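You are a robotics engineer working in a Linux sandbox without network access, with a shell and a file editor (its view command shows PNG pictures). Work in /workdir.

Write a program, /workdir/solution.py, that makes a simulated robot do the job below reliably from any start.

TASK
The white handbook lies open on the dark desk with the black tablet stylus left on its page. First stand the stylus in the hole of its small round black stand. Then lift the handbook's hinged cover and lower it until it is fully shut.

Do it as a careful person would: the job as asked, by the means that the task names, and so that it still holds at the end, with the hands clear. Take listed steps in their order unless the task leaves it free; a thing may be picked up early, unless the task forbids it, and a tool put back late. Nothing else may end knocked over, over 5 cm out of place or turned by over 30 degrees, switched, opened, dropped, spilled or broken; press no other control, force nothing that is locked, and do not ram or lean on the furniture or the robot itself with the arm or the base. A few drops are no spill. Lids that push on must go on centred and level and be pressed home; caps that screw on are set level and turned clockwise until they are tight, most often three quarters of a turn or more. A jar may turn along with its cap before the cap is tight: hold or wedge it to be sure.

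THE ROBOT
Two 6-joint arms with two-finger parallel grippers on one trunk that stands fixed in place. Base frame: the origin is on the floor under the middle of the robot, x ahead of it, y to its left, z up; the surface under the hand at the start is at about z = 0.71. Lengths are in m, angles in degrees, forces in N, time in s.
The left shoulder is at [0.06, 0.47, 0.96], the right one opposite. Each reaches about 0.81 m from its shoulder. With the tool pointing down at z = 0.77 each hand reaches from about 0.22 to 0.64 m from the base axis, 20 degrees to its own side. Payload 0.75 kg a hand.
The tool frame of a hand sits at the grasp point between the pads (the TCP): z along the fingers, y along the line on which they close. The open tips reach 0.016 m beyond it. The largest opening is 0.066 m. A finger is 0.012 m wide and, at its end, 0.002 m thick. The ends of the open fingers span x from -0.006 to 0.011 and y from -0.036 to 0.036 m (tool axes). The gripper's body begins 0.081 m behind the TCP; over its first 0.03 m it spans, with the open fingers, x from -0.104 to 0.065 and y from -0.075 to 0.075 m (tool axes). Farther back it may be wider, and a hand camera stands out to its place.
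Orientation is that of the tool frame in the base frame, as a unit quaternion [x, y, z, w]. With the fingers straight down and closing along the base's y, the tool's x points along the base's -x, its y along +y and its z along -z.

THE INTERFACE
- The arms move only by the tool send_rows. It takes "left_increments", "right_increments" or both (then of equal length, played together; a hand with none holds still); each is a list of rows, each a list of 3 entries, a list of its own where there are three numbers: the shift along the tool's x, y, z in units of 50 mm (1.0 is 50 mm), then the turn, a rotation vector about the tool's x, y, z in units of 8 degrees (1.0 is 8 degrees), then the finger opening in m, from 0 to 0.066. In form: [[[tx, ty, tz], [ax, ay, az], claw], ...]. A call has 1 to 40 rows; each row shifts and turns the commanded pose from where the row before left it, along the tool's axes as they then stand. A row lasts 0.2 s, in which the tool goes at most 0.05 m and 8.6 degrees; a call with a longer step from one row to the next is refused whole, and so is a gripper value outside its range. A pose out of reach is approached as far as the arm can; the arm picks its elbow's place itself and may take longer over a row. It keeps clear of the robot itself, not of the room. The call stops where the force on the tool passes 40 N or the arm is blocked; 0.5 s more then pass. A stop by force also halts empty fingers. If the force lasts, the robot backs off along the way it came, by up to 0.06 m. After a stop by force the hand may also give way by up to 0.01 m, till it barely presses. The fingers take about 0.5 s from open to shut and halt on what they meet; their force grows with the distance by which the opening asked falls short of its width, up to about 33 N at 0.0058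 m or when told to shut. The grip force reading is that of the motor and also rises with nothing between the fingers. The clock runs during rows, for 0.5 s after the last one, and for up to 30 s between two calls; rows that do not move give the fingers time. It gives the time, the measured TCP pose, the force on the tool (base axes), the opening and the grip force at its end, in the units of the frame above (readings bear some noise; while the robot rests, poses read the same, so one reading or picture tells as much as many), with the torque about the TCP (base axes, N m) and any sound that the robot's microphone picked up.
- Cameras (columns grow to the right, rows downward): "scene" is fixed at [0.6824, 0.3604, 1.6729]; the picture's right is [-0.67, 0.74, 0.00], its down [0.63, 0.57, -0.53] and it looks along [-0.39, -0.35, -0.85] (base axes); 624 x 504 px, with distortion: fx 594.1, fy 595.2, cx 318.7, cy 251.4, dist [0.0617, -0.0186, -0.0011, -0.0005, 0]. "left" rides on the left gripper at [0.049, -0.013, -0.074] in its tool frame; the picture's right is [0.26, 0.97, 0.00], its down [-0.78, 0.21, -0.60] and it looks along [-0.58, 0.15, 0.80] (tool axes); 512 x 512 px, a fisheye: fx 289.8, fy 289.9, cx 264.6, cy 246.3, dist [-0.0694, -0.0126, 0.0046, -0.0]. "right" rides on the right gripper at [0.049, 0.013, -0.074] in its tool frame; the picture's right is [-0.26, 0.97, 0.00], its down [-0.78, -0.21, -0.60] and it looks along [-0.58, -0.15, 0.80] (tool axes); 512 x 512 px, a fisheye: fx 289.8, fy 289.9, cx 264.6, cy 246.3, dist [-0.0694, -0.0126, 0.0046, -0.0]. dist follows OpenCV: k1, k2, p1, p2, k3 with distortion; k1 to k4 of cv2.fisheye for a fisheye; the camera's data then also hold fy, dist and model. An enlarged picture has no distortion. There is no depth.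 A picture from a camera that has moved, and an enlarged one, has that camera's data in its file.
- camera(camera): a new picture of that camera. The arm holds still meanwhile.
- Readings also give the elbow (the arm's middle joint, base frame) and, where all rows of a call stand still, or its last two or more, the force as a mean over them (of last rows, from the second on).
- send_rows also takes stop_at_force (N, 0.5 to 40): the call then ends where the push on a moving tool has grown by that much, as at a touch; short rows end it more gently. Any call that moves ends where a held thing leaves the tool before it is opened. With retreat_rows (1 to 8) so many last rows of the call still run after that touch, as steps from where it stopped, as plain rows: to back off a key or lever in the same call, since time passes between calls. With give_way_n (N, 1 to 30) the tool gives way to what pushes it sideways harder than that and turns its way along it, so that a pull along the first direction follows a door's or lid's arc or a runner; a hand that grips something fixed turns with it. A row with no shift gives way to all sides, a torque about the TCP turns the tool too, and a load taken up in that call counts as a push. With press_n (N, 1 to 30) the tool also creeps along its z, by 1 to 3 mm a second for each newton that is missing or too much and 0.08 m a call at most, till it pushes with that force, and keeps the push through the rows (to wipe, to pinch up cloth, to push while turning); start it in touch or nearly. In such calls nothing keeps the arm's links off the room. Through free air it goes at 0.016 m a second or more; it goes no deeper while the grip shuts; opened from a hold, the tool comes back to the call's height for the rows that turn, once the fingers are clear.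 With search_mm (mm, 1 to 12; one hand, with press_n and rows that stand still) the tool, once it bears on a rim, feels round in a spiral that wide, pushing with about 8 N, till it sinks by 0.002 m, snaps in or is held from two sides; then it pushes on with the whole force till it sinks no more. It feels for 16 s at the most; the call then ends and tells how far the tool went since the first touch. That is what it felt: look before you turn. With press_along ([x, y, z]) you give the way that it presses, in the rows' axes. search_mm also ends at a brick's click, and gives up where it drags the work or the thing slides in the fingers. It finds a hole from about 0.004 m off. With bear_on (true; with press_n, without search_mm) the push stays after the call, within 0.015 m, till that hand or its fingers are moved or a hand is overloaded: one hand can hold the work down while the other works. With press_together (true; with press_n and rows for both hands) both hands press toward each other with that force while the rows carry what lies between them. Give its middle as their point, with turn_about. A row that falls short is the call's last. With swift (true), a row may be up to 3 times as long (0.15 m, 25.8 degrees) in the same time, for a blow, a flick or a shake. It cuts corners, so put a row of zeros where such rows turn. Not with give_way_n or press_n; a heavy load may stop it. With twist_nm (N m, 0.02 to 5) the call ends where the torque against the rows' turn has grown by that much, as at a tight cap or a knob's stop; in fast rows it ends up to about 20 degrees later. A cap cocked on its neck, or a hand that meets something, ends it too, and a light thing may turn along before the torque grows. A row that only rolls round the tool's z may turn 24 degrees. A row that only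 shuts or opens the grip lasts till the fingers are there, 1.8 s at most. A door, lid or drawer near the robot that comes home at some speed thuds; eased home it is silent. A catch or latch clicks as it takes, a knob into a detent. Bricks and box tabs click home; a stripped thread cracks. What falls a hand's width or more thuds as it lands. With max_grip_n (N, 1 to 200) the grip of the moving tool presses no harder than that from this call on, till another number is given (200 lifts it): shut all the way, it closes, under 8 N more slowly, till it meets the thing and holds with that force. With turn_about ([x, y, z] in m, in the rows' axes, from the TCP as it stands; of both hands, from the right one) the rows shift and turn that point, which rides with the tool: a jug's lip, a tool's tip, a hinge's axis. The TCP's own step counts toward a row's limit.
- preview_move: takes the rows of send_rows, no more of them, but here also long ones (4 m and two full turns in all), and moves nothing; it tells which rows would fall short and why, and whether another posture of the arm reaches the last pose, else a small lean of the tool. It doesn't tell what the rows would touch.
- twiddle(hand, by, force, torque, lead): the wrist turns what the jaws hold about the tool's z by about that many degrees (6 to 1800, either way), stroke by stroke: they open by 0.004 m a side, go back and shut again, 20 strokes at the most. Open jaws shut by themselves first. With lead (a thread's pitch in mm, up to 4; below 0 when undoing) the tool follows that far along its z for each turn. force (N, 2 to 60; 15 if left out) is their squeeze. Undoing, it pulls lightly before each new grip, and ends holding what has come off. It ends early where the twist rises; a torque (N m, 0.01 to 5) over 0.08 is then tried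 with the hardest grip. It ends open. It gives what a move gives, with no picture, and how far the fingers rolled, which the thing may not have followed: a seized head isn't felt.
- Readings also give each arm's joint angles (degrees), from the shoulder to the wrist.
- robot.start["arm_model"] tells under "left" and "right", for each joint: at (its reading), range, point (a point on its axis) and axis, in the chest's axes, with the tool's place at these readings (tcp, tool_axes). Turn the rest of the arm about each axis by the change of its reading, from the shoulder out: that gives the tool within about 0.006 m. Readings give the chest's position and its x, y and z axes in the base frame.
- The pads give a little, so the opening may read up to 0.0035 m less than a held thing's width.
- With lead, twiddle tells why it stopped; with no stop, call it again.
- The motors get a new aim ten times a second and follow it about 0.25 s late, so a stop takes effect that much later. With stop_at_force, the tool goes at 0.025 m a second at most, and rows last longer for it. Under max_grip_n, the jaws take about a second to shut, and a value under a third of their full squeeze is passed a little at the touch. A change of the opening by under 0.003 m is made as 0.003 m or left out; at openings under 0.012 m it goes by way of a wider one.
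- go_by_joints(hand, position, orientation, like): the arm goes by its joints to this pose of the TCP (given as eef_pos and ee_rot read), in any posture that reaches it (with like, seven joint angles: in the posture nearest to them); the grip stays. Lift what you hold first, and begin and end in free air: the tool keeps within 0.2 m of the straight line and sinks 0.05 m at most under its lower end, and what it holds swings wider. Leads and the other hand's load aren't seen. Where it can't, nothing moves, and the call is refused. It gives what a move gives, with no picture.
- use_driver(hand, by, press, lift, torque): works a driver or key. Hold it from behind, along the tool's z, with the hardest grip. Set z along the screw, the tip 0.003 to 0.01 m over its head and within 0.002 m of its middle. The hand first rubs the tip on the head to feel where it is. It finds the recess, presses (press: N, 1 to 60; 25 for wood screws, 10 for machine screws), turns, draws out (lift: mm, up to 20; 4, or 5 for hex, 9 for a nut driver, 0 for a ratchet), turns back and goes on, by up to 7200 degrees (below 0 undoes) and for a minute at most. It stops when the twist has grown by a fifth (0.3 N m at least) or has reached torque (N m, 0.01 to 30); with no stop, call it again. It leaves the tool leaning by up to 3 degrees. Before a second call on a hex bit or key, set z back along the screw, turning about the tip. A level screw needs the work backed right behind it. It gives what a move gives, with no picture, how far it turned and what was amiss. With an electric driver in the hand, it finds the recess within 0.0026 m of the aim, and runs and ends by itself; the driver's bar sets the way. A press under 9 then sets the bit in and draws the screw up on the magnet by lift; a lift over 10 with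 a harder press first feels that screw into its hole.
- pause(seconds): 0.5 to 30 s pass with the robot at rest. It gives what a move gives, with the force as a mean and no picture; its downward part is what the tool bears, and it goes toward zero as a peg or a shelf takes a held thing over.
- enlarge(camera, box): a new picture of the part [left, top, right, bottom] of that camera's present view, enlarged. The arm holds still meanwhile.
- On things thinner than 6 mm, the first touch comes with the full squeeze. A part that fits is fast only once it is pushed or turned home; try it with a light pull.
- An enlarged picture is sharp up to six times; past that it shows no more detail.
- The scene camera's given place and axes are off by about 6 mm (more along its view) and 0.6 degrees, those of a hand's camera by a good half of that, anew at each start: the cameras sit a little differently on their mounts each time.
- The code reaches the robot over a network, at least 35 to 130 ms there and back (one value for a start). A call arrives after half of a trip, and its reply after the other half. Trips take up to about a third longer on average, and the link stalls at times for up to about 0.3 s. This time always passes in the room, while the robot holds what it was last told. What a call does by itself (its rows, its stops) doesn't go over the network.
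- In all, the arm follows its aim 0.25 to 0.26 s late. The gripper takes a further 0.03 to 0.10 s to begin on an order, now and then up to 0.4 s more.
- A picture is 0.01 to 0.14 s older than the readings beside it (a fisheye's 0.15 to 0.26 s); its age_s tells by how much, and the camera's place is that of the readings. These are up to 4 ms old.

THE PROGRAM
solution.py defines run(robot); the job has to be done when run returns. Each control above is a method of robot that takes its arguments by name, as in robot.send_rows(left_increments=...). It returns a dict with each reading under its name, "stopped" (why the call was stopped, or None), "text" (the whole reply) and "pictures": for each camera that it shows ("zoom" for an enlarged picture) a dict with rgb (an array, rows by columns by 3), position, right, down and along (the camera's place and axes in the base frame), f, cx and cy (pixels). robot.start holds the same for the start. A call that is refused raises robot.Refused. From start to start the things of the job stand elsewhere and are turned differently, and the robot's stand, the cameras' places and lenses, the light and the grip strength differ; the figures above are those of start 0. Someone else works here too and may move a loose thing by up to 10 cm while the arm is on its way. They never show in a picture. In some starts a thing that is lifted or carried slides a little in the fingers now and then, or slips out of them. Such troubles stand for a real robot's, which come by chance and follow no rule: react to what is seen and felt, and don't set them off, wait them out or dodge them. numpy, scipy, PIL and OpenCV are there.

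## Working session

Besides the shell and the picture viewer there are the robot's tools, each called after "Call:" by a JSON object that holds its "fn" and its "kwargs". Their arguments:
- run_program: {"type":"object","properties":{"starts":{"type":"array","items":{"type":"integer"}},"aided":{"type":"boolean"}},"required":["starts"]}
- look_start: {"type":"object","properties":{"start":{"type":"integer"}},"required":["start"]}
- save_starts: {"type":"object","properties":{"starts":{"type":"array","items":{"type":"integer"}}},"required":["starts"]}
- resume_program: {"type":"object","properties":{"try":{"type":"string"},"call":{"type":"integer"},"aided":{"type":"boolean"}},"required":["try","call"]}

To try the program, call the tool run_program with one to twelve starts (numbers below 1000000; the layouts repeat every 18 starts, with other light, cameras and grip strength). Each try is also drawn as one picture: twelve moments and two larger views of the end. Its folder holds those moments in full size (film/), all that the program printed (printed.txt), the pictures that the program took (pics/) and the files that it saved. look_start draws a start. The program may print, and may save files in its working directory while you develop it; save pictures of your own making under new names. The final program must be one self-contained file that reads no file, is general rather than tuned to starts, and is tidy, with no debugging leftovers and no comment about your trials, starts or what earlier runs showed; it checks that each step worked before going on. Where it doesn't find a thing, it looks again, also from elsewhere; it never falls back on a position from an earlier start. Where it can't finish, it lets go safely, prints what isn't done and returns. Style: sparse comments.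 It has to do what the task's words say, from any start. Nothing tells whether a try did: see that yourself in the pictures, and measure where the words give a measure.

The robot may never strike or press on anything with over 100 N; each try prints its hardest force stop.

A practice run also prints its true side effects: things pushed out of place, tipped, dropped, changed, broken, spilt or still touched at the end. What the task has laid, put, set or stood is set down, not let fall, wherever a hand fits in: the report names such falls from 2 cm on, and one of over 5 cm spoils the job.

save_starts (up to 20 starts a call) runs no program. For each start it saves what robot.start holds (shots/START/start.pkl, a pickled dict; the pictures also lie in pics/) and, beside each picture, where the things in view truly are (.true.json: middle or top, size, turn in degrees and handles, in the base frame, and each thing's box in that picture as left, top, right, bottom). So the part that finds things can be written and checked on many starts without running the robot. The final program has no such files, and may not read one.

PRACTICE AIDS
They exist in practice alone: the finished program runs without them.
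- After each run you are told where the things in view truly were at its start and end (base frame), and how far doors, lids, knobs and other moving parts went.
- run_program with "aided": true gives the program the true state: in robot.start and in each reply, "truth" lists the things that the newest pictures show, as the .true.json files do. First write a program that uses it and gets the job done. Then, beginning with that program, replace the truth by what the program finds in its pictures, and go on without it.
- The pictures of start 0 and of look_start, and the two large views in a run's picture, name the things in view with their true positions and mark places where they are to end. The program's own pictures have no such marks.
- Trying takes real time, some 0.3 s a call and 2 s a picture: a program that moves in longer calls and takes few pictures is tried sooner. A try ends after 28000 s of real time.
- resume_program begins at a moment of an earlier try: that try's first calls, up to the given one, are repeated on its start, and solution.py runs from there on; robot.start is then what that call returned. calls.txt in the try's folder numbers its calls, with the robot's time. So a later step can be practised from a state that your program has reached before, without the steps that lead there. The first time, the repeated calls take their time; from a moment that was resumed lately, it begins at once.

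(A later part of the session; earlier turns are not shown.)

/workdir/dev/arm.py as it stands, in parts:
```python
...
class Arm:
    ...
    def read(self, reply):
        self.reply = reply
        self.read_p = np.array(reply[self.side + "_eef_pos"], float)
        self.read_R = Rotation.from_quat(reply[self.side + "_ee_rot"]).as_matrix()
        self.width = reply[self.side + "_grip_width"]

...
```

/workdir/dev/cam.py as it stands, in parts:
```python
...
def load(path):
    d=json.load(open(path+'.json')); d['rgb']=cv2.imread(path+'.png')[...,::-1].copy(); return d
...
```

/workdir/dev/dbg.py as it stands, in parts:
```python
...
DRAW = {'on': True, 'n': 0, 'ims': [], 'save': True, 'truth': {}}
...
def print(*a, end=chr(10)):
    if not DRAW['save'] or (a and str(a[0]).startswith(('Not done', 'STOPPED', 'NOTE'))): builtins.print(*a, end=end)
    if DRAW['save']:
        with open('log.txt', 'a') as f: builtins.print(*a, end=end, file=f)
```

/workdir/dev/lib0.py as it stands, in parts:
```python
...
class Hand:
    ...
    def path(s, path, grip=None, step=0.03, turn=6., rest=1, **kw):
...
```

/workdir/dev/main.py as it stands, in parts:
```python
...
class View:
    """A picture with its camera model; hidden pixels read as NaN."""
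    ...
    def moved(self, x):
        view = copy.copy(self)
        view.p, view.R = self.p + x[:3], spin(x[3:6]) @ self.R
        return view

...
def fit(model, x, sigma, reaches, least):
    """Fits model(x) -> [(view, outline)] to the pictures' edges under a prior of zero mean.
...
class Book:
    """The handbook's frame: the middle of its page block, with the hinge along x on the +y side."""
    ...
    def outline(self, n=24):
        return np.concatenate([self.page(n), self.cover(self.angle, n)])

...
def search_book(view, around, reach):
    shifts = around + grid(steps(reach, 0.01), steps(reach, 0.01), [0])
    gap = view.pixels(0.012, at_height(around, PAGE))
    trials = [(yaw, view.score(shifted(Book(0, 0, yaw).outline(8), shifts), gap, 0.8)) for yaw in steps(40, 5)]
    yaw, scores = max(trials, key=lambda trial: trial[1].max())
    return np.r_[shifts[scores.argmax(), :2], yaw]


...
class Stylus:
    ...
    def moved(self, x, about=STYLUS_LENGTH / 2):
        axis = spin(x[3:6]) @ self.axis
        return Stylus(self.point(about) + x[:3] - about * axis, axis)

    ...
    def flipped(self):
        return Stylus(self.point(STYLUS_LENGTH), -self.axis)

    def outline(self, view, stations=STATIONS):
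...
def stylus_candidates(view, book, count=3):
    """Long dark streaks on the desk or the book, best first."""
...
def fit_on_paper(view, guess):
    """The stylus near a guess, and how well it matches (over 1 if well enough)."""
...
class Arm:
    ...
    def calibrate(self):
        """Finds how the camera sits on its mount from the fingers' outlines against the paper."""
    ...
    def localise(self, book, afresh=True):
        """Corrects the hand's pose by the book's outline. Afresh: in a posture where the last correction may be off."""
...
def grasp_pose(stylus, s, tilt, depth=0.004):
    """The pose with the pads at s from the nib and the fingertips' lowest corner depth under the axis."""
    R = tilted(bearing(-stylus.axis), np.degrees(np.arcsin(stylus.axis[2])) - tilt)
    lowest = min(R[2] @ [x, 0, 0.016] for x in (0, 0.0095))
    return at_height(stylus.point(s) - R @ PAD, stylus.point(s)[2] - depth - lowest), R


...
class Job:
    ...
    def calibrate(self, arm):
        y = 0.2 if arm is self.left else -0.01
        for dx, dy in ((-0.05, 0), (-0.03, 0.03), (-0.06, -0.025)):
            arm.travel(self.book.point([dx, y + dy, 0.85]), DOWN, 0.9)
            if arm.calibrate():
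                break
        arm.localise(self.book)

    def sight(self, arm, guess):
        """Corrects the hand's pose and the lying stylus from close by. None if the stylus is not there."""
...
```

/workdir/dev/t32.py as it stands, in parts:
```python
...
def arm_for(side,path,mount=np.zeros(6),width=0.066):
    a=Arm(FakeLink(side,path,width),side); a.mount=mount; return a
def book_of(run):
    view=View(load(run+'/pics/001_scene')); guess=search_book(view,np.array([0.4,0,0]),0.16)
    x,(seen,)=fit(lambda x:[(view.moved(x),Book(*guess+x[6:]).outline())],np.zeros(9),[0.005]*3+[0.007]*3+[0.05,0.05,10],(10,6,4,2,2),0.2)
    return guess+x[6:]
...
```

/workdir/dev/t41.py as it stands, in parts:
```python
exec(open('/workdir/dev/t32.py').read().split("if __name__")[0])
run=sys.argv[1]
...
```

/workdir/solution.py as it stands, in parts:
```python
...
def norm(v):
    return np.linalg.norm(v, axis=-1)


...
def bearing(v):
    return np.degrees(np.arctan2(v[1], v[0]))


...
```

```bash
cd /workdir && for s in 305 310 312; do echo == $s; head -c 3500 runs/035_start$s/log.txt; echo; done; grep -n '#D$' dev/main.py | sed -n 1,60p | cut -c1-220
```

```text
== 305
[1]book [391.6  44.1   0.2] [24 23 23 22 19 24] t=None handbook [[0.39, 0.05, 0.717], -90.0, 0]
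[2]   mount left [-2.4  1.4 -1.2] 57
[3]      match [-0.7 -6.6 -1.4] [-1.4 -0.9  1.9] [ 4 10  0 23 23  9] 5
[4]      match [-0.7 -6.6 -1.4] [-1.4 -0.9  1.9] [ 4 10  0 23 23  9] 5
   localise left [64, 60] err [ 0.2 -6.8 -0.9] [-1.4 -0.9  1.9] 
[5]   mount right [ 2.3 -1.4 -2.1] 47
[6]      match [ 4.7 -4.9  3.6] [ 0.4  1.  -2.8] [17 23 17  4  0  0] 3
[7]      match [ 4.7 -4.9  3.6] [ 0.4  1.  -2.8] [17 23 17  4  0  0] 3
   localise right [58, 54] err [ 2.8 -6.8  2.6] [ 0.4  1.  -2.8] 
[8]book [391.6  44.    0.2] [24 24 20 22 20 24] t=20.4 handbook [[0.39, 0.05, 0.717], -90.0, 0]
[9]   stand [ 384.6 -278.   709.4] hole 1.0 24 40 12
stand [ 384.6 -278.   710. ] t=20.4 pen stand [[0.381, -0.272, 0.723], 160.0, 0]
[10]   on paper [345.4   5.5 729.5] -179 0.32
[11]   on paper [348.9   5.7 729.5] 0 0.85
stylus [348.9   5.7 729.5] 1 t=20.4 stylus [[0.344, 0.012, 0.73], -90.0, 91]
grasp (0.07500000000000001, 35.0)
[12]      match [ 0.1 -1.8  0.3] [ 1.4  0.3 -0.1] [20  6 14  0 13  0] 1
[13]      match [ 3.3 -6.   3.2] [ 1.9  1.  -2.7] [20  6 13  0 13  0] 3
   localise right [52, 45] err [ 2.7 -8.   2.3] [ 1.8  1.3 -2.9] 
[14][15]   sight [-0.4 -0.1 -0.9] [ 0.1 -0.3  0. ] [-0.6  5.7 -0. ] [-0.   0.   1.1] [0.11, 0.04] p [348.1   3.7 777.2] t=29.5 stylus [[0.387, -0.015, 0.73], -93.0, 91]
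[16]book [391.6  44.    0.2] [24 23 21 21 20 24] t=40.1 handbook [[0.39, 0.05, 0.717], -90.0, 0]
[17]   stand [ 384.6 -278.   709.5] hole 1.0 23 42 5
stand [ 384.6 -278.   710. ] t=40.1 pen stand [[0.381, -0.272, 0.723], 160.0, 0]
[18]   on paper [384.7 -20.6 729.5] 177 0.3
[19]   on paper [391.9 -21.6 729.5] -3 0.78
stylus [391.9 -21.6 729.5] -3 t=40.1 stylus [[0.387, -0.015, 0.73], -93.0, 91]
grasp (0.07500000000000001, 35.0)
[20]      match [ 0.9  0.3 -0.6] [-0.  -0.1 -0.1] [20  0 23  0  5  0] 1
[21]      match [ 4.4 -6.1  1.7] [ 2.   0.6 -2.7] [20  0 24  0  5  0] 0
   localise right [47, 45] err [ 3.6 -7.8  1.9] [ 1.8  1.2 -3. ] 
[22][23]   sight [-0.1  0.9  0.3] [ 0.2 -0.1  0. ] [ 1.1  0.6 -0. ] [-0.  -0.  -0.7] [0.78, 0.81] p [391.9 -21.  778.6] t=50.0 stylus [[0.387, -0.015, 0.73], -93.0, 91]
[24][25]   sight [ 0.5 -0.2 -0.6] [-0.2  0.2 -0.3] [0.7 0.2 0.1] [-0.  -0.1 -0.1] [0.81, 0.77] p [392.6 -22.6 760.5] t=53.4 stylus [[0.387, -0.015, 0.73], -93.0, 91]
[26][27]   sight [-0.1  1.7  0.4] [-0.1  0.2 -0.4] [ 1.1  0.6 -0. ] [-0.  -0.2 -0.3] [0.69, 0.69] p [393.7 -21.2 744.3] t=58.6 stylus [[0.387, -0.015, 0.73], -93.0, 91]
   miss [ 1.2 -0.1 -0.5]
   gripped 0.01 t=62.5 stylus [[0.385, -0.017, 0.759], -92.0, 90]
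[28]      match [3.3 2.1 1.7] [-1.9  0.8  1.8] [20 16 22 18 15  0] 15
[29]      match [ 6.3 -8.   2.5] [-0.3  2.1 -2. ] [19 15 21 18 15  0] 18
   localise right [76, 66] err [ 4.6 -7.7  2.5] [-0.2  2.2 -2. ] 
[30]   stand [ 384.6 -278.   709.6] hole 1.0 23 41 14
[31]   upright [-0.5  1.7 -1.1] 0.75 11 4
[32]      match [ 0.6 -3.3 -1.2] [-0.2  0.6 -0.4] [24 17 24  0  3  0] 0
[33]      match [ 0.  -7.5 -2.9] [-1.8  0.1  1.5] [24 17 24  0  3  0] 0
   localise left [68, 64] err [ -0.4 -10.4  -2.2] [-1.6 -0.3  1.6] 
[34]   stand [ 385.3 -278.1  709.9] hole 1.0 23 20 9
[35]   upright [ 1.6 -1.2 -0.6] 0.75 10 3
   triangulate 2 [ 1.9  1.2 -0. ] [-0.1  0.3 -0.1] [ 0.1 -0.  -0.2  0.1 -0.   0.1] 0.7
aim [-0.1  0.9 66.4] [ 0.2 -0.4] middle [  0.2   0.4 142.9] t=81.1 stylus [[0.382, -0.272, 0.857], -173.0, 1] pen stand [[0.381, -0.272, 0.723], 160.0, 0]
[36]   stand [
== 310
[1]book [402.4  52.7   0.1] [24 22 19 22 15 19] t=None handbook [[0.39, 0.05, 0.717], -90.0, 0]
[2]   mount left [-3.5  2.9  0. ] 56
[3]      match [10.2  3.7 -3.6] [ 0.6 -1.1 -0.4] [ 0  7  0 24 20  9] 4
[4]      match [10.2  3.7 -3.6] [ 0.6 -1.1 -0.4] [ 0  7  0 24 20  9] 4
   localise left [56, 52] err [11.7  4.1 -2.6] [ 0.6 -1.1 -0.4] 
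[5]   mount right [1.1 3.8 0.8] 55
[6]      match [14.7  1.6  2.6] [1.2 2.  0.4] [16 19 17  6  0  0] 9
[7]      match [14.7  1.6  2.6] [1.2 2.  0.4] [16 19 17  6  0  0] 9
   localise right [49, 45] err [12.3  3.5  0.6] [1.2 2.  0.4] 
[8]book [402.4  52.7   0.1] [24 21 19 22 16 20] t=21.7 handbook [[0.39, 0.05, 0.717], -90.0, 0]
[9]   stand [ 448.3 -191.2  710.1] hole 1.0 24 14 4
stand [ 448.3 -191.2  710. ] t=21.7 pen stand [[0.435, -0.194, 0.723], -57.0, 0]
[10]   on paper [353.1  16.3 729.5] -180 0.38
[11]   on paper [358.8  15.6 729.5] 0 0.84
stylus [358.8  15.6 729.5] 0 t=21.7 stylus [[0.344, 0.013, 0.73], -90.0, 91]
grasp (0.07500000000000001, 35.0)
[12]      match [-0.3 -2.4 -3.1] [-1.3  0.4 -1.4] [19  6 14  0  8  0] 5
[13]      match [12.  -2.3 -1.1] [ 0.1  1.9 -0.6] [18  6 15  0  7  0] 5
   localise right [42, 37] err [11.3 -1.7 -2.6] [-0.1  2.4 -1. ] 
[14][15]   sight [-0.1 -0.2 -1. ] [-0.  -0.3 -0. ] [-1.1  5.6 -0. ] [-0.   0.   5.1] [0.15, 0.04] p [357.3  15.8 777.2] t=32.4 stylus [[0.415, -0.026, 0.73], -96.0, 91]
[16]book [402.4  52.7   0.1] [24 23 20 22 15 20] t=43.3 handbook [[0.39, 0.05, 0.717], -90.0, 0]
[17]   stand [ 448.3 -191.1  710.2] hole 1.0 22 17 6
stand [ 448.3 -191.1  710. ] t=43.3 pen stand [[0.435, -0.194, 0.723], -57.0, 0]
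[18]   on paper [430.  -22.6 729.5] -7 0.81
[19]   on paper [423.8 -21.5 729.5] 173 0.3
stylus [430.  -22.6 729.5] -6 t=43.3 stylus [[0.415, -0.026, 0.73], -96.0, 91]
grasp (0.07500000000000001, 35.0)
[20]      match [ 0.3  0.3 -0.1] [ 0.1 -0.   0. ] [17  0 20  0  1  0] 5
[21]      match [11.  -2.7 -2.5] [ 0.4  1.2 -0.4] [17  0 22  0  2  0] 2
   localise right [33, 35] err [10.2 -3.  -4.3] [ 0.4  1.2 -0.4] 
[22][23]   sight [-1.6  1.5  2.2] [-0.1  0.2 -0.1] [ 1.  -1.  -0.1] [0.  0.  0.7] [0.58, 0.61] p [429.5 -24.5 778.8] t=55.0 stylus [[0.415, -0.026, 0.73], -96.0, 91]
[24][25]   sight [0.1 0.8 0.9] [-0.1  0.4 -0.4] [-1.1  0.5 -0. ] [-0.  -0.1 -0.1] [0.55, 0.57] p [431.5 -22.1 759.8] t=58.7 stylus [[0.415, -0.026, 0.73], -96.0, 91]
[26][27]   sight [0.3 1.1 0.5] [-0.2  0.4 -0.5] [-0.6  0.6 -0. ] [-0.  -0.2 -0.3] [0.5, 0.43] p [429.4 -23.3 744.4] t=70.4 stylus [[0.415, -0.026, 0.73], -96.0, 91]
   miss [-0.2  0.4 -0.4]
   gripped 0.0099 t=74.4 stylus [[0.412, -0.028, 0.761], -95.0, 90]
[28]      match [ 7.1 -1.6  4.9] [ 1.5 -3.  -0.3] [18 11 21 10 21 21] 42
[29]      match [16.9 -3.2  2.5] [ 1.6 -0.9 -1.6] [19 11 19 10 20 20] 45
   localise right [60, 50] err [19.6 -0.4  2.9] [ 1.6 -0.8 -1.5] 
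[30]   stand [ 447.7 -190.2  710.1] hole 1.0 18 17 12
[31]   upright [ 0.9 -1.2  4.4] 0.91 12 3
[32]      match [ 2.4 -3.1 -0.8] [-0.1  0.4  0.7] [23 22 24  0 13  0] 1
[33]      match [10.3 -0.9 -5.2] [ 0.6 -1.1  0.4] [23 22 24  0 13  0] 1
   localise left [81, 77] err [14.1  1.3 -3.5] [ 0.5 -0.7  0.3] 
[34]   stand [ 448.5 -190.8  709.5] hole 1.0 23 40 15
[35]   upright [ 1.1 -0.8  4.5] 0.91 11 6
   triangulate 2 [ 3.3  0.9 -3.4] [ 0.1 -0.1  0.1] [-0.   0.   0.1 -0.   0.  -0.1] 0.7
aim [ 0.7 -0.6 69.5] [ 0.4 -0. ] middle [  1.3  -0.7 146. ] t=92.8 stylus [[0.436, -0.195, 0.859], -166.0, 1] pen stand [[0.435, -0.194, 0.723], -57.0, 0]
[36]   stand [ 447.7 -190.2  71
== 312
[1]book [387.7  -5.5  -0.4] [15 21 22 22 24 23] t=None handbook [[0.39, 0.0, 0.717], -90.0, 0]
[2]   mount left [ 2.1 -1.9 -4.3] 54
[3]      match [ 0.  -5.  -0.8] [ 1.  -0.4 -0.2] [ 0 11  0 23 20  9] 3
[4]      match [ 0.  -5.  -0.8] [ 1.  -0.4 -0.2] [ 0 11  0 23 20  9] 3
   localise left [60, 56] err [ 0.6 -3.8 -0.1] [ 1.  -0.4 -0.2] 
[5]   mount right [-5.6 -4.6  2.7] 55
[6]      match [-5.8  0.6 -0.8] [ 1.8 -1.3  0.9] [11 20 22  5  0  0] 8
[7]      match [-5.8  0.6 -0.8] [ 1.8 -1.3  0.9] [11 20 22  5  0  0] 8
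   localise right [50, 46] err [-4.   3.6  0.1] [ 1.8 -1.3  0.9] 
[8]book [387.7  -5.4  -0.4] [17 22 19 22 21 24] t=19.3 
[9]   stand [ 394.4 -297.4  709.6] hole 1.0 19 43 9
stand [ 394.4 -297.4  710. ] t=19.3 pen stand [[0.398, -0.293, 0.723], 10.0, 0]
[10]   on paper [338.7 -42.2 729.5] 180 0.34
[11]   on paper [344.6 -42.1 729.5] 0 0.88
stylus [344.6 -42.1 729.5] 0 t=19.3 stylus [[0.344, -0.038, 0.73], -90.0, 91]
grasp (0.07500000000000001, 35.0)
[12]      match [-8.2 -4.4  2.2] [0.8 1.6 1.5] [18  5  6  0  1  0] 6
[13]      match [-12.4  -1.2   2.6] [2.5 0.7 2.1] [18  5  5  0  1  0] 7
   localise right [24, 18] err [-13.    1.8   0. ] [2.7 0.3 2.4] 
[14][15]   sight [0.3 1.2 0.5] [-0.1  0.4 -0.2] [ 1.  -1.5 -0.1] [ 0.   0.  -0.6] [0.68, 0.72] p [346.2 -42.3 778.5] t=30.0 stylus [[0.344, -0.038, 0.73], -90.0, 91]
[16][17]   sight [-0.7  2.1 -0.2] [-0.2 -0.   0.2] [ 1.5  0.3 -0.1] [-0.  -0.1  0.1] [0.72, 0.74] p [345.5 -43.9 759.8] t=32.4 stylus [[0.344, -0.038, 0.73], -90.0, 91]
   touched [1.3 3.5 1.6]
[18][19]   sight [-0.4  0.8 -0.4] [-0.8  0.4 -0.1] [-0.7  1.3 -0.1] [-0.  -0.2  0.1] [0.7, 0.66] p [346.7 -43.9 746.8] t=54.3 stylus [[0.344, -0.038, 0.73], -90.0, 91]
   miss [ 0.1  1.6 -2.1]
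   gripped 0.0099 t=58.1 stylus [[0.344, -0.041, 0.763], -90.0, 91]
[20]      match [-0.9  7.7 -4.7] [-4.2 -3.1 -3.3] [14  9 20  0  8  0] 46
[21]      match [-11.1  10.9  -7. ] [-2.5 -1.9 -0.8] [16 11 20  0  8  0] 42
   localise right [5, 9] err [-8.1  7.6 -8.7] [-2.5 -1.9 -0.8] 
[22]   stand [ 394.4 -297.5  709.7] hole 1.0 23 40 11
[23]   upright [  1.3 -18.3   4.3] 0.75 10 3
[24]      match [-0.8  1.7  2.3] [-0.6  0.   0.8] [24 23 23  4 12  0] 6
[25]      match [ 0.2 -1.8  3.4] [ 0.2 -0.3  0.5] [24 23 23  6 14  0] 2
   localise left [80, 84] err [ 0.9 -1.1  3.4] [ 0.2 -0.3  0.5] 
[26]   stand [ 394.  -296.9  710.2] hole 1.0 21 45 8
[27]   upright [-7.2 -5.9 15.7] 0.81 11 3
   triangulate 2 [ -7.3  -2.7 -16.7] [ 0.1 -1.3  0.2] [-0.   0.  -0.2  0.2 -0.   0.2] 0.7
aim [  3.2 -16.7  70.4] [-0.   1.2] middle [  3.2 -15.2 146.9] t=75.1 stylus [[0.401, -0.308, 0.86], -164.0, 2] pen stand [[0.398, -0.293, 0.723], 10.0, 0]
[28]   stand [ 394.4 -297.4  709.7] hole 1.0 24 40 12
[29]   upright [-0.  -0.8  0.3] 0.91 10 5
[30]      match [1.1 1.4 2.8] [-0.2  0.2 -0.1] [24 22 24  5 14  0] 3
[31]      match [ 0.6 -0.7  5.4] [ 0.1 -0.1  0.5] [24 23 24  5 14  0] 2
   localise left [86, 84] err [1.7 0.1 6.2] [ 0.1 -0.   0.5] 
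[32]   stand [ 394.2 -296.7  710.6] hole 1.0 23 43 10
[33]   upright [-0.8 -0.2  0.4] 0.78 8 4
   triangulate 2 [-0.6 -0.5 -0.4] [ 0.1 -0.5  0.2] [-0.  0. -0.  0. -0.  0.] 0.7
aim [ 0.6 -0.5 55.2] [-0.2  0.6] middle [  0.3   0.3 131.7] t=78.3 stylus [[0.397, -0.293, 0.845], -164.0, 1] pen stand [[0.398, -0.293, 0.723], 10.0, 0]
sunk [2.1 1.7 0.1] 0.0099 t=100.8 stylus [[0.397, -0.293, 0.79], -164.0, 0] pen stand [[0.397, -0.293, 0.723], 12.0, 0]
   still there 1.45
released t=106.8 stylus [[0.393, -0.299, 0.79], -166.0, 7] pen stand
204:    draw(model(x), seen)  #D
326:    print('      match', x[:3] * 1e3, np.degrees(x[3:]), seen.reshape(6, -1).sum(1), missing)  #D
418:    print('   on paper', start.moved(x).middle * 1e3, round(bearing(-start.axis)), round(seen.mean(), 2))  #D
428:    draw([(view, outline)], [np.ones(99, bool)])  #D
429:    print('   on desk', guess.moved(x).middle * 1e3, round(bearing(-guess.axis)), round(score, 2), round((beside > 1.5 * np.nanmedian(view.gray)).mean(1).max(), 2))  #D
465:    print('   stand', (guess + x) * 1e3, 'hole', round(hole, 2), seen[:24].sum(), seen[24:72].sum(), seen[72:].sum())  #D
484:    print('   upright', (start.moved(x, about).nib - guess.nib) * 1e3, round(seen.mean(), 2), seen.reshape(2, -1)[:, :6].sum(), seen.reshape(2, -1)[:, -3:].sum())  #D
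506:    print('   triangulate', len(sightings), result.x[:3] * 1e3, np.degrees(result.x[3:]), result.fun[6:], round(1e3 * np.sqrt(np.trace(spread) - up @ spread @ up), 1))  #D
574:        heard(reply, self.readings, arguments)  #D
649:            print('STOPPED short', self.side, p * 1e3, self.read_p * 1e3) if short else None  #D
682:        print('   reach', self.side, _ + 1, (p - self.p) * 1e3) if _ > 5 else None  #D
752:        print('   mount', self.side, mount[:3] * 1e3, seen.sum())  #D
776:        print('   localise', self.side, [e[0] for e in errors], 'err', self.error[:3] * 1e3, np.degrees(self.error[3:]), '' if errors else 'BAD')  #D
880:                print('   cover plan', round(left_x, 3), round(x, 3), yaw)  #D
917:            print('book', (guess + x[6:]) * [1e3, 1e3, 1], seen.reshape(6, -1).sum(1), tell('handbook'))  #D
936:                print('stand', self.stand * 1e3, tell('pen stand'))  #D
946:            print('   still there', round(stand_scores(view, self.stand, shifts).max(), 2))  #D
966:                    print('stylus', stylus.middle * 1e3, round(bearing(-stylus.axis)), tell('stylus'))  #D
972:                print('stylus on desk', max(on_desk, key=itemgetter(1))[0].middle * 1e3, tell('stylus'))  #D
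991:            draw([(arm.last, guess.moved(x).outline(arm.last))], [np.ones(99, bool)])  #D
992:            print('   desk sight', x[:3] * 1e3, np.degrees(x[3:]), round(score, 2), 'p', arm.p * 1e3, tell('stylus'))  #D
1002:        print('   sight', x[:3] * 1e3, np.degrees(x[3:6]), x[6:9] * 1e3, np.degrees(x[9:]), [round(f[1][1].mean(), 2) for f in fits], 'p', arm.p * 1e3, tell('stylus'))  #D
1022:            print('   touched', (arm.p - p) * 1e3)  #D
1028:        print('   miss', miss * 1e3)  #D
1036:        print('   gripped', arm.width, tell('stylus'))  #D
1120:            print('aim', (stylus.nib - self.stand) * 1e3, np.degrees(stylus.axis[:2]), 'middle', (stylus.middle - self.stand) * 1e3, tell('stylus', 'pen stand'))  #D
1146:                print('sunk', (held.carried(arm.p, arm.R).nib - self.stand) * 1e3, arm.width, tell('stylus', 'pen stand'))  #D
1160:        print('released', tell('stylus', 'pen stand'))  #D
1185:            print('grasp', grasp)  #D
1211:        print('cover', round(cover, 2), round(spine, 2), page * 10, round(printed, 2), tell('handbook cover'))  #D
1255:            print('lift', angle, (pose(left, angle, radius)[0] - left.p) * 1e3, tell('handbook cover'))  #D
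1260:            print('over', arm.side, angle, tell('handbook cover'))  #D
1265:            print('lower', angle, (pose(right, angle, radius)[0] - right.p) * 1e3, tell('handbook cover'))  #D
1271:        print('pressed', (right.p - p) * 1e3, tell('handbook cover'))  #D
```

```bash
cd /workdir && for s in 305 310; do echo == $s; ls runs/033_start$s/pics | grep png | tr '\n' ' ' | cut -c1-900; echo; head -75 runs/033_start$s/calls.txt | cut -c1-70 | paste - - - | column -t -s$'\t' | cut -c1-200; done; cat dev/t32.py | head -60
```

```text
== 305
000_left.png 000_right.png 000_scene.png 001_scene.png 004_left.png 005_left.png 012_right.png 013_right.png 018_scene.png 019_scene.png 020_zoom.png 021_scene.png 022_zoom.png 026_right.png 028_right.png 030_right.png 044_right.png 052_scene.png 053_scene.png 054_zoom.png 055_scene.png 056_zoom.png 060_right.png 063_right.png 067_right.png 076_right.png 083_right.png 086_scene.png 087_zoom.png 090_left.png 091_zoom.png 093_scene.png 094_zoom.png 095_left.png 096_zoom.png 121_left.png 122_zoom.png 132_scene.png 133_zoom.png 135_left.png 136_left.png 137_zoom.png 140_scene.png 143_left.png 145_left.png 150_left.png 153_left.png 157_right.png 159_right.png 161_right.png 163_right.png 164_left.png 187_scene.png 238_scene.png 240_left.png 241_left.png 242_scene.png 243_zoom.png 245_left.png 246_left.png 247_zoom.png 

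== 310
000_left.png 000_right.png 000_scene.png 001_scene.png 004_left.png 005_left.png 012_right.png 013_right.png 018_scene.png 019_scene.png 020_zoom.png 021_scene.png 022_zoom.png 026_right.png 028_right.png 034_right.png 054_right.png 062_scene.png 063_scene.png 064_zoom.png 065_scene.png 066_zoom.png 070_right.png 072_right.png 078_right.png 088_right.png 095_right.png 097_scene.png 098_zoom.png 101_left.png 102_zoom.png 105_scene.png 106_zoom.png 107_left.png 108_zoom.png 132_left.png 133_zoom.png 142_scene.png 143_zoom.png 145_left.png 146_left.png 147_zoom.png 150_scene.png 153_left.png 159_left.png 163_left.png 167_left.png 170_right.png 172_right.png 175_right.png 177_right.png 178_left.png 200_scene.png 252_scene.png 253_scene.png 254_zoom.png 256_left.png 257_left.png 258_zoom.png 

import sys,glob,os,pickle; sys.path.insert(0,'/workdir/dev')
from cam import load
exec(open('/workdir/dev/main.py').read()+open('/workdir/dev/dbg.py').read()); DRAW['save']=False; DRAW['on']=False
S0={'left':([0.3219,0.1486,1.0452],[0.001,1,0.005,-0.003]),'right':([0.315,-0.1612,1.0823],[-0.001,1,-0.003,-0.004])}
MOUNT={}
for side,(p0,q0) in S0.items():
    v0=View(load('/workdir/start0/pics/000_'+side)); R0=Rotation.from_quat(q0).as_matrix(); MOUNT[side]=(R0.T@(v0.p-p0),R0.T@v0.R)
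class FakeLink:
    def __init__(s,side,path,width=0.066):
        s.pic=load(path); v=View(s.pic); tp,tR=MOUNT[side]; s.R=v.R@tR.T; s.p=v.p-s.R@tp; s.readings={side+'_grip_width':width}
    def pose(s,side): return s.p,s.R
    def picture(s,side): return s.pic
def arm_for(side,path,mount=np.zeros(6),width=0.066):
    a=Arm(FakeLink(side,path,width),side); a.mount=mount; return a
def book_of(run):
    view=View(load(run+'/pics/001_scene')); guess=search_book(view,np.array([0.4,0,0]),0.16)
    x,(seen,)=fit(lambda x:[(view.moved(x),Book(*guess+x[6:]).outline())],np.zeros(9),[0.005]*3+[0.007]*3+[0.05,0.05,10],(10,6,4,2,2),0.2)
    return guess+x[6:]
if __name__=='__main__':
    cases=[]
    for run in sorted(glob.glob('/workdir/runs/030_*')+glob.glob('/workdir/runs/026_*')+glob.glob('/workdir/runs/025_*')+glob.glob('/workdir/runs/028_*')):
        if not os.path.exists(run+'/pics/001_scene.png'): continue
        b=book_of(run)
        for side in SIDES:
            ps=[p[:-4] for p in sorted(glob.glob(run+'/pics/*_%s.png'%side))][1:]
            a=arm_for(side,ps[0]); a.calibrate(); mount=a.mount
            for p in ps[1:]:
                best=[]
                for w in (0.066,0.034,0.0095):
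                    a=arm_for(side,p,mount,w); v=a.tool_view(a.link.pic).moved(mount); g=v.gray.copy(); hide_gripper(v,w)
                    m=np.isnan(v.gray); vv,uu=np.indices(m.shape); m&=(np.hypot(uu-v.c[0],vv-v.c[1])<0.9*v.f[0])&(vv<330)
                    best.append((np.percentile(g[m],75),w))
                cases.append(dict(run=run,side=side,path=p,mount=mount,width=min(best)[1],book=b))
        sys.stdout.write(run+' %d\n'%len(cases))
    pickle.dump(cases,open('/workdir/dev/cases.pkl','wb'))bash: column: command not found
bash: column: command not found
```

```bash
cd /workdir && cat > dev/t42.py <<'EOF'
import sys; sys.argv=['x']
exec(open('/workdir/dev/t32.py').read().split("if __name__")[0])
def replay(run, names):
    b=Book(*book_of(run)); print(run, b.p*1e3)
    view=View(load(run+'/pics/001_scene')); guess=search_book(view,np.array([0.4,0,0]),0.16)
    x,(seen,)=fit(lambda x:[(view.moved(x),Book(*guess+x[6:]).outline())],np.zeros(9),[0.005]*3+[0.007]*3+[0.05,0.05,10],(10,6,4,2,2),0.2)
    sv=View(load(run+'/pics/021_scene')).moved(x); zv=View(load(run+'/pics/022_zoom')).moved(x)
    g=next(stylus_candidates(sv,b)); st,q=max(fit_on_paper(zv,g),fit_on_paper(zv,g.flipped()),key=itemgetter(1))
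    a=arm_for('right',run+'/pics/012_right'); a.calibrate(); mount=a.mount
    a=arm_for('right',run+'/pics/013_right',mount); a.localise(b); err=a.error
    job=Job.__new__(Job); job.book=b
    a=arm_for('right',run+'/pics/026_right',mount,0.034); a.error=err; a.localise(b); err=a.error
    for n in names:
        a=arm_for('right',run+'/pics/%s_right'%n,mount,0.034); a.error=err
        s2=job.sight(a,st); err=a.error
        if s2 is None: print(n,'NONE'); continue
        st=s2; print(n,'miss',(grasp_pose(st,0.075,35)[0]-a.p)*1e3, st.middle*1e3)
DRAW['on']=True
replay('/workdir/runs/033_start305',['028','030','044'])
replay('/workdir/runs/033_start310',['028','034','054'])
ims=[im for im in DRAW['ims'] if im.shape[0]==512]
print(len(ims))
EOF
python3 dev/t42.py 2>&1 | cut -c1-220; sed -n 26,52p runs/033_start305/calls.txt | cut -c1-100
```

```text
/workdir/runs/033_start305 [391.6  44.1   0. ]
   on paper [343.2   5.5 729.5] -179 0.31
   on paper [348.9   5.7 729.5] 1 0.82
   mount right [ 2.3 -0.8 -2.1] 54
      match [ 4.8 -5.2  6.3] [ 0.5  1.  -2.8] [17 23 17  5  0  0] 3
      match [ 4.8 -5.2  6.3] [ 0.5  1.  -2.8] [17 23 17  5  0  0] 3
   localise right [59, 55] err [ 2.9 -7.   5.3] [ 0.5  1.  -2.8] 
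      match [-0.2 -1.9 -2.5] [ 1.4  0.2 -0.1] [20  6 15  0 12  0] 1
      match [ 3.2 -6.5  2.9] [ 2.   0.9 -2.7] [20  6 15  0 13  0] 0
   localise right [52, 50] err [ 2.6 -8.3  2.3] [ 1.9  1.2 -2.9] 
   sight [-0.5 -0.3 -0.5] [-0.  -0.1 -0.1] [1.  1.3 0. ] [-0.   0.  -0.7] [0.78, 0.78] p [349.    4.5 777.8] t=None 
028 miss [  1.2   2.9 -33.3] [349.9   7.  729.5]
   sight [-0.3 -0.3 -0.8] [ 0.2 -0.2  0.2] [ 0.6 -0.6 -0. ] [-0.  -0.   0.2] [0.74, 0.74] p [349.5   6.2 760.7] t=None 
030 miss [  0.9   0.1 -16.1] [350.5   6.4 729.5]
   sight [0.1 0.9 3. ] [ 0.4 -0.2  0.4] [ 2.3 -0.  -0.2] [-0.   0.1  0.1] [0.64, 0.72] p [349.5   7.1 743.9] t=None 
044 miss [ 2.7 -2.5 -3.2] [352.8   6.3 729.3]
/workdir/runs/033_start310 [402.4  52.7   0. ]
   on paper [353.2  16.2 729.5] -180 0.36
   on paper [358.8  15.6 729.5] 0 0.76
   mount right [1.  3.9 0.9] 56
      match [14.3  1.6  2.7] [1.1 2.  0.4] [15 19 15  7  0  0] 10
      match [14.3  1.6  2.7] [1.1 2.  0.4] [15 19 15  7  0  0] 10
   localise right [46, 42] err [11.8  3.3  0.8] [1.1 2.  0.4] 
      match [ 0.3 -1.8 -3.1] [-1.2  0.4 -1.4] [20  5 15  0  8  0] 7
      match [12.  -2.  -1.2] [ 0.1  1.8 -0.6] [19  6 16  0  8  0] 5
   localise right [41, 40] err [11.5 -1.2 -2.5] [-0.1  2.4 -1. ] 
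   sight [-0.1  0.4  0.4] [-0.   0.  -0.2] [ 1.5  0.4 -0.1] [0.  0.1 0.1] [0.74, 0.74] p [359.   17.5 780. ] t=None 
028 miss [  1.3  -1.5 -36.5] [360.4  16.1 729.4]
   sight [-0.4 -0.4  0.1] [ 0.2 -0.1  0.1] [ 0.5 -0.  -0.1] [-0.  -0.1  0.2] [0.69, 0.69] p [360.7  15.3 759.3] t=None 
034 miss [  0.2   0.9 -15.7] [360.8  16.  729.3]
   sight [0.  1.2 1. ] [0.2 0.1 0.3] [ 1.3  0.5 -0.1] [ 0.  -0.2  0.5] [0.66, 0.64] p [360.2  15.2 746. ] t=None 
054 miss [ 1.6 -0.4 -3.1] [362.1  16.6 729.2]
22
26 31.1 s camera
27 32.3 s send_rows
28 33.2 s send_rows
29 34.2 s send_rows
30 35.2 s send_rows
31 37.2 s send_rows
32 38.2 s send_rows
33 40.2 s send_rows
34 41.2 s send_rows
35 42.2 s send_rows
36 43.2 s send_rows
37 44.2 s send_rows
38 44.2 s camera
39 45.4 s send_rows
40 46.8 s send_rows
41 49.4 s send_rows
42 52.2 s send_rows
43 55.4 s send_rows
44 55.5 s camera
45 55.9 s camera
46 56.7 s enlarge
47 56.8 s camera
48 57.5 s enlarge
49 61.2 s send_rows
50 63.0 s send_rows
51 63.0 s camera
52 64.6 s send_rows
```

```bash
cd /workdir && cat > dev/t43.py <<'EOF'
import sys,re; sys.argv=['x']
exec(open('/workdir/dev/t32.py').read().split("if __name__")[0])
import builtins
def print(*a,**k): pass
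for run in ['033_start301','033_start304','033_start308','033_start309','034_start7004','033_start305','033_start310','034_start312']:
    c=glob.glob('/workdir/runs/03[34]_'+run.split('_')[1])
    run=c[0]
    b=Book(*book_of(run))
    names=sorted(os.path.basename(p)[:-4] for p in glob.glob(run+'/pics/*.png'))
    out=[]
    for i in range(len(names)-4):
        if [n[4:] for n in names[i:i+5]]==['scene','scene','zoom','scene','zoom']:
            sv=View(load(run+'/pics/'+names[i+3])); zv=View(load(run+'/pics/'+names[i+4]))
            g=next(stylus_candidates(sv,b)); st,q=max(fit_on_paper(zv,g),fit_on_paper(zv,g.flipped()),key=itemgetter(1))
            out.append((names[i+4],np.round(st.middle[:2]*1e3),round(bearing(-st.axis)),round(q,2)))
    builtins.print(os.path.basename(run),out, 'shift mm', round(float(norm(out[1][1]-out[0][1]))) if len(out)>1 else None, [n for n in names if n.endswith('right') and out[0][0]<n<out[1][0]])
EOF
python3 dev/t43.py 2>&1 | cut -c1-300; cmp solution.py dev/final_033.py && echo "solution.py is the tested build"; grep -n "open(\|truth\|#D\|imwrite\|pickle" solution.py
```

```text
033_start301 [('022_zoom', array([345.,  14.]), -1, 1.7), ('040_zoom', array([375., -27.]), -4, 1.76)] shift mm 51 ['026_right', '028_right']
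033_start304 [('021_zoom', array([360., -40.]), 0, 1.65), ('039_zoom', array([434.,  -5.]), 6, 1.7)] shift mm 82 ['025_right', '027_right']
033_start308 [('030_zoom', array([350., -40.]), 0, 1.68), ('049_zoom', array([405., -82.]), -6, 1.76)] shift mm 69 ['034_right', '037_right']
033_start309 [('021_zoom', array([302., -40.]), 0, 1.7), ('040_zoom', array([363., -41.]), 0, 1.76)] shift mm 61 ['025_right', '028_right']
034_start7004 [('021_zoom', array([352., -29.]), -1, 1.62), ('039_zoom', array([411., -62.]), -5, 1.78)] shift mm 68 ['025_right', '027_right']
033_start305 [('022_zoom', array([351.,   3.]), 1, 1.7), ('056_zoom', array([352.,   3.]), 1, 1.59)] shift mm 1 ['026_right', '028_right', '030_right', '044_right']
033_start310 [('022_zoom', array([354.,  10.]), 0, 1.54), ('066_zoom', array([354.,   9.]), 0, 1.54)] shift mm 1 ['026_right', '028_right', '034_right', '054_right']
034_start312 [('021_zoom', array([350., -40.]), 0, 1.76), ('102_zoom', array([351., -40.]), 5, 1.59)] shift mm 1 ['025_right', '027_right', '031_right', '059_right']
solution.py is the tested build
```

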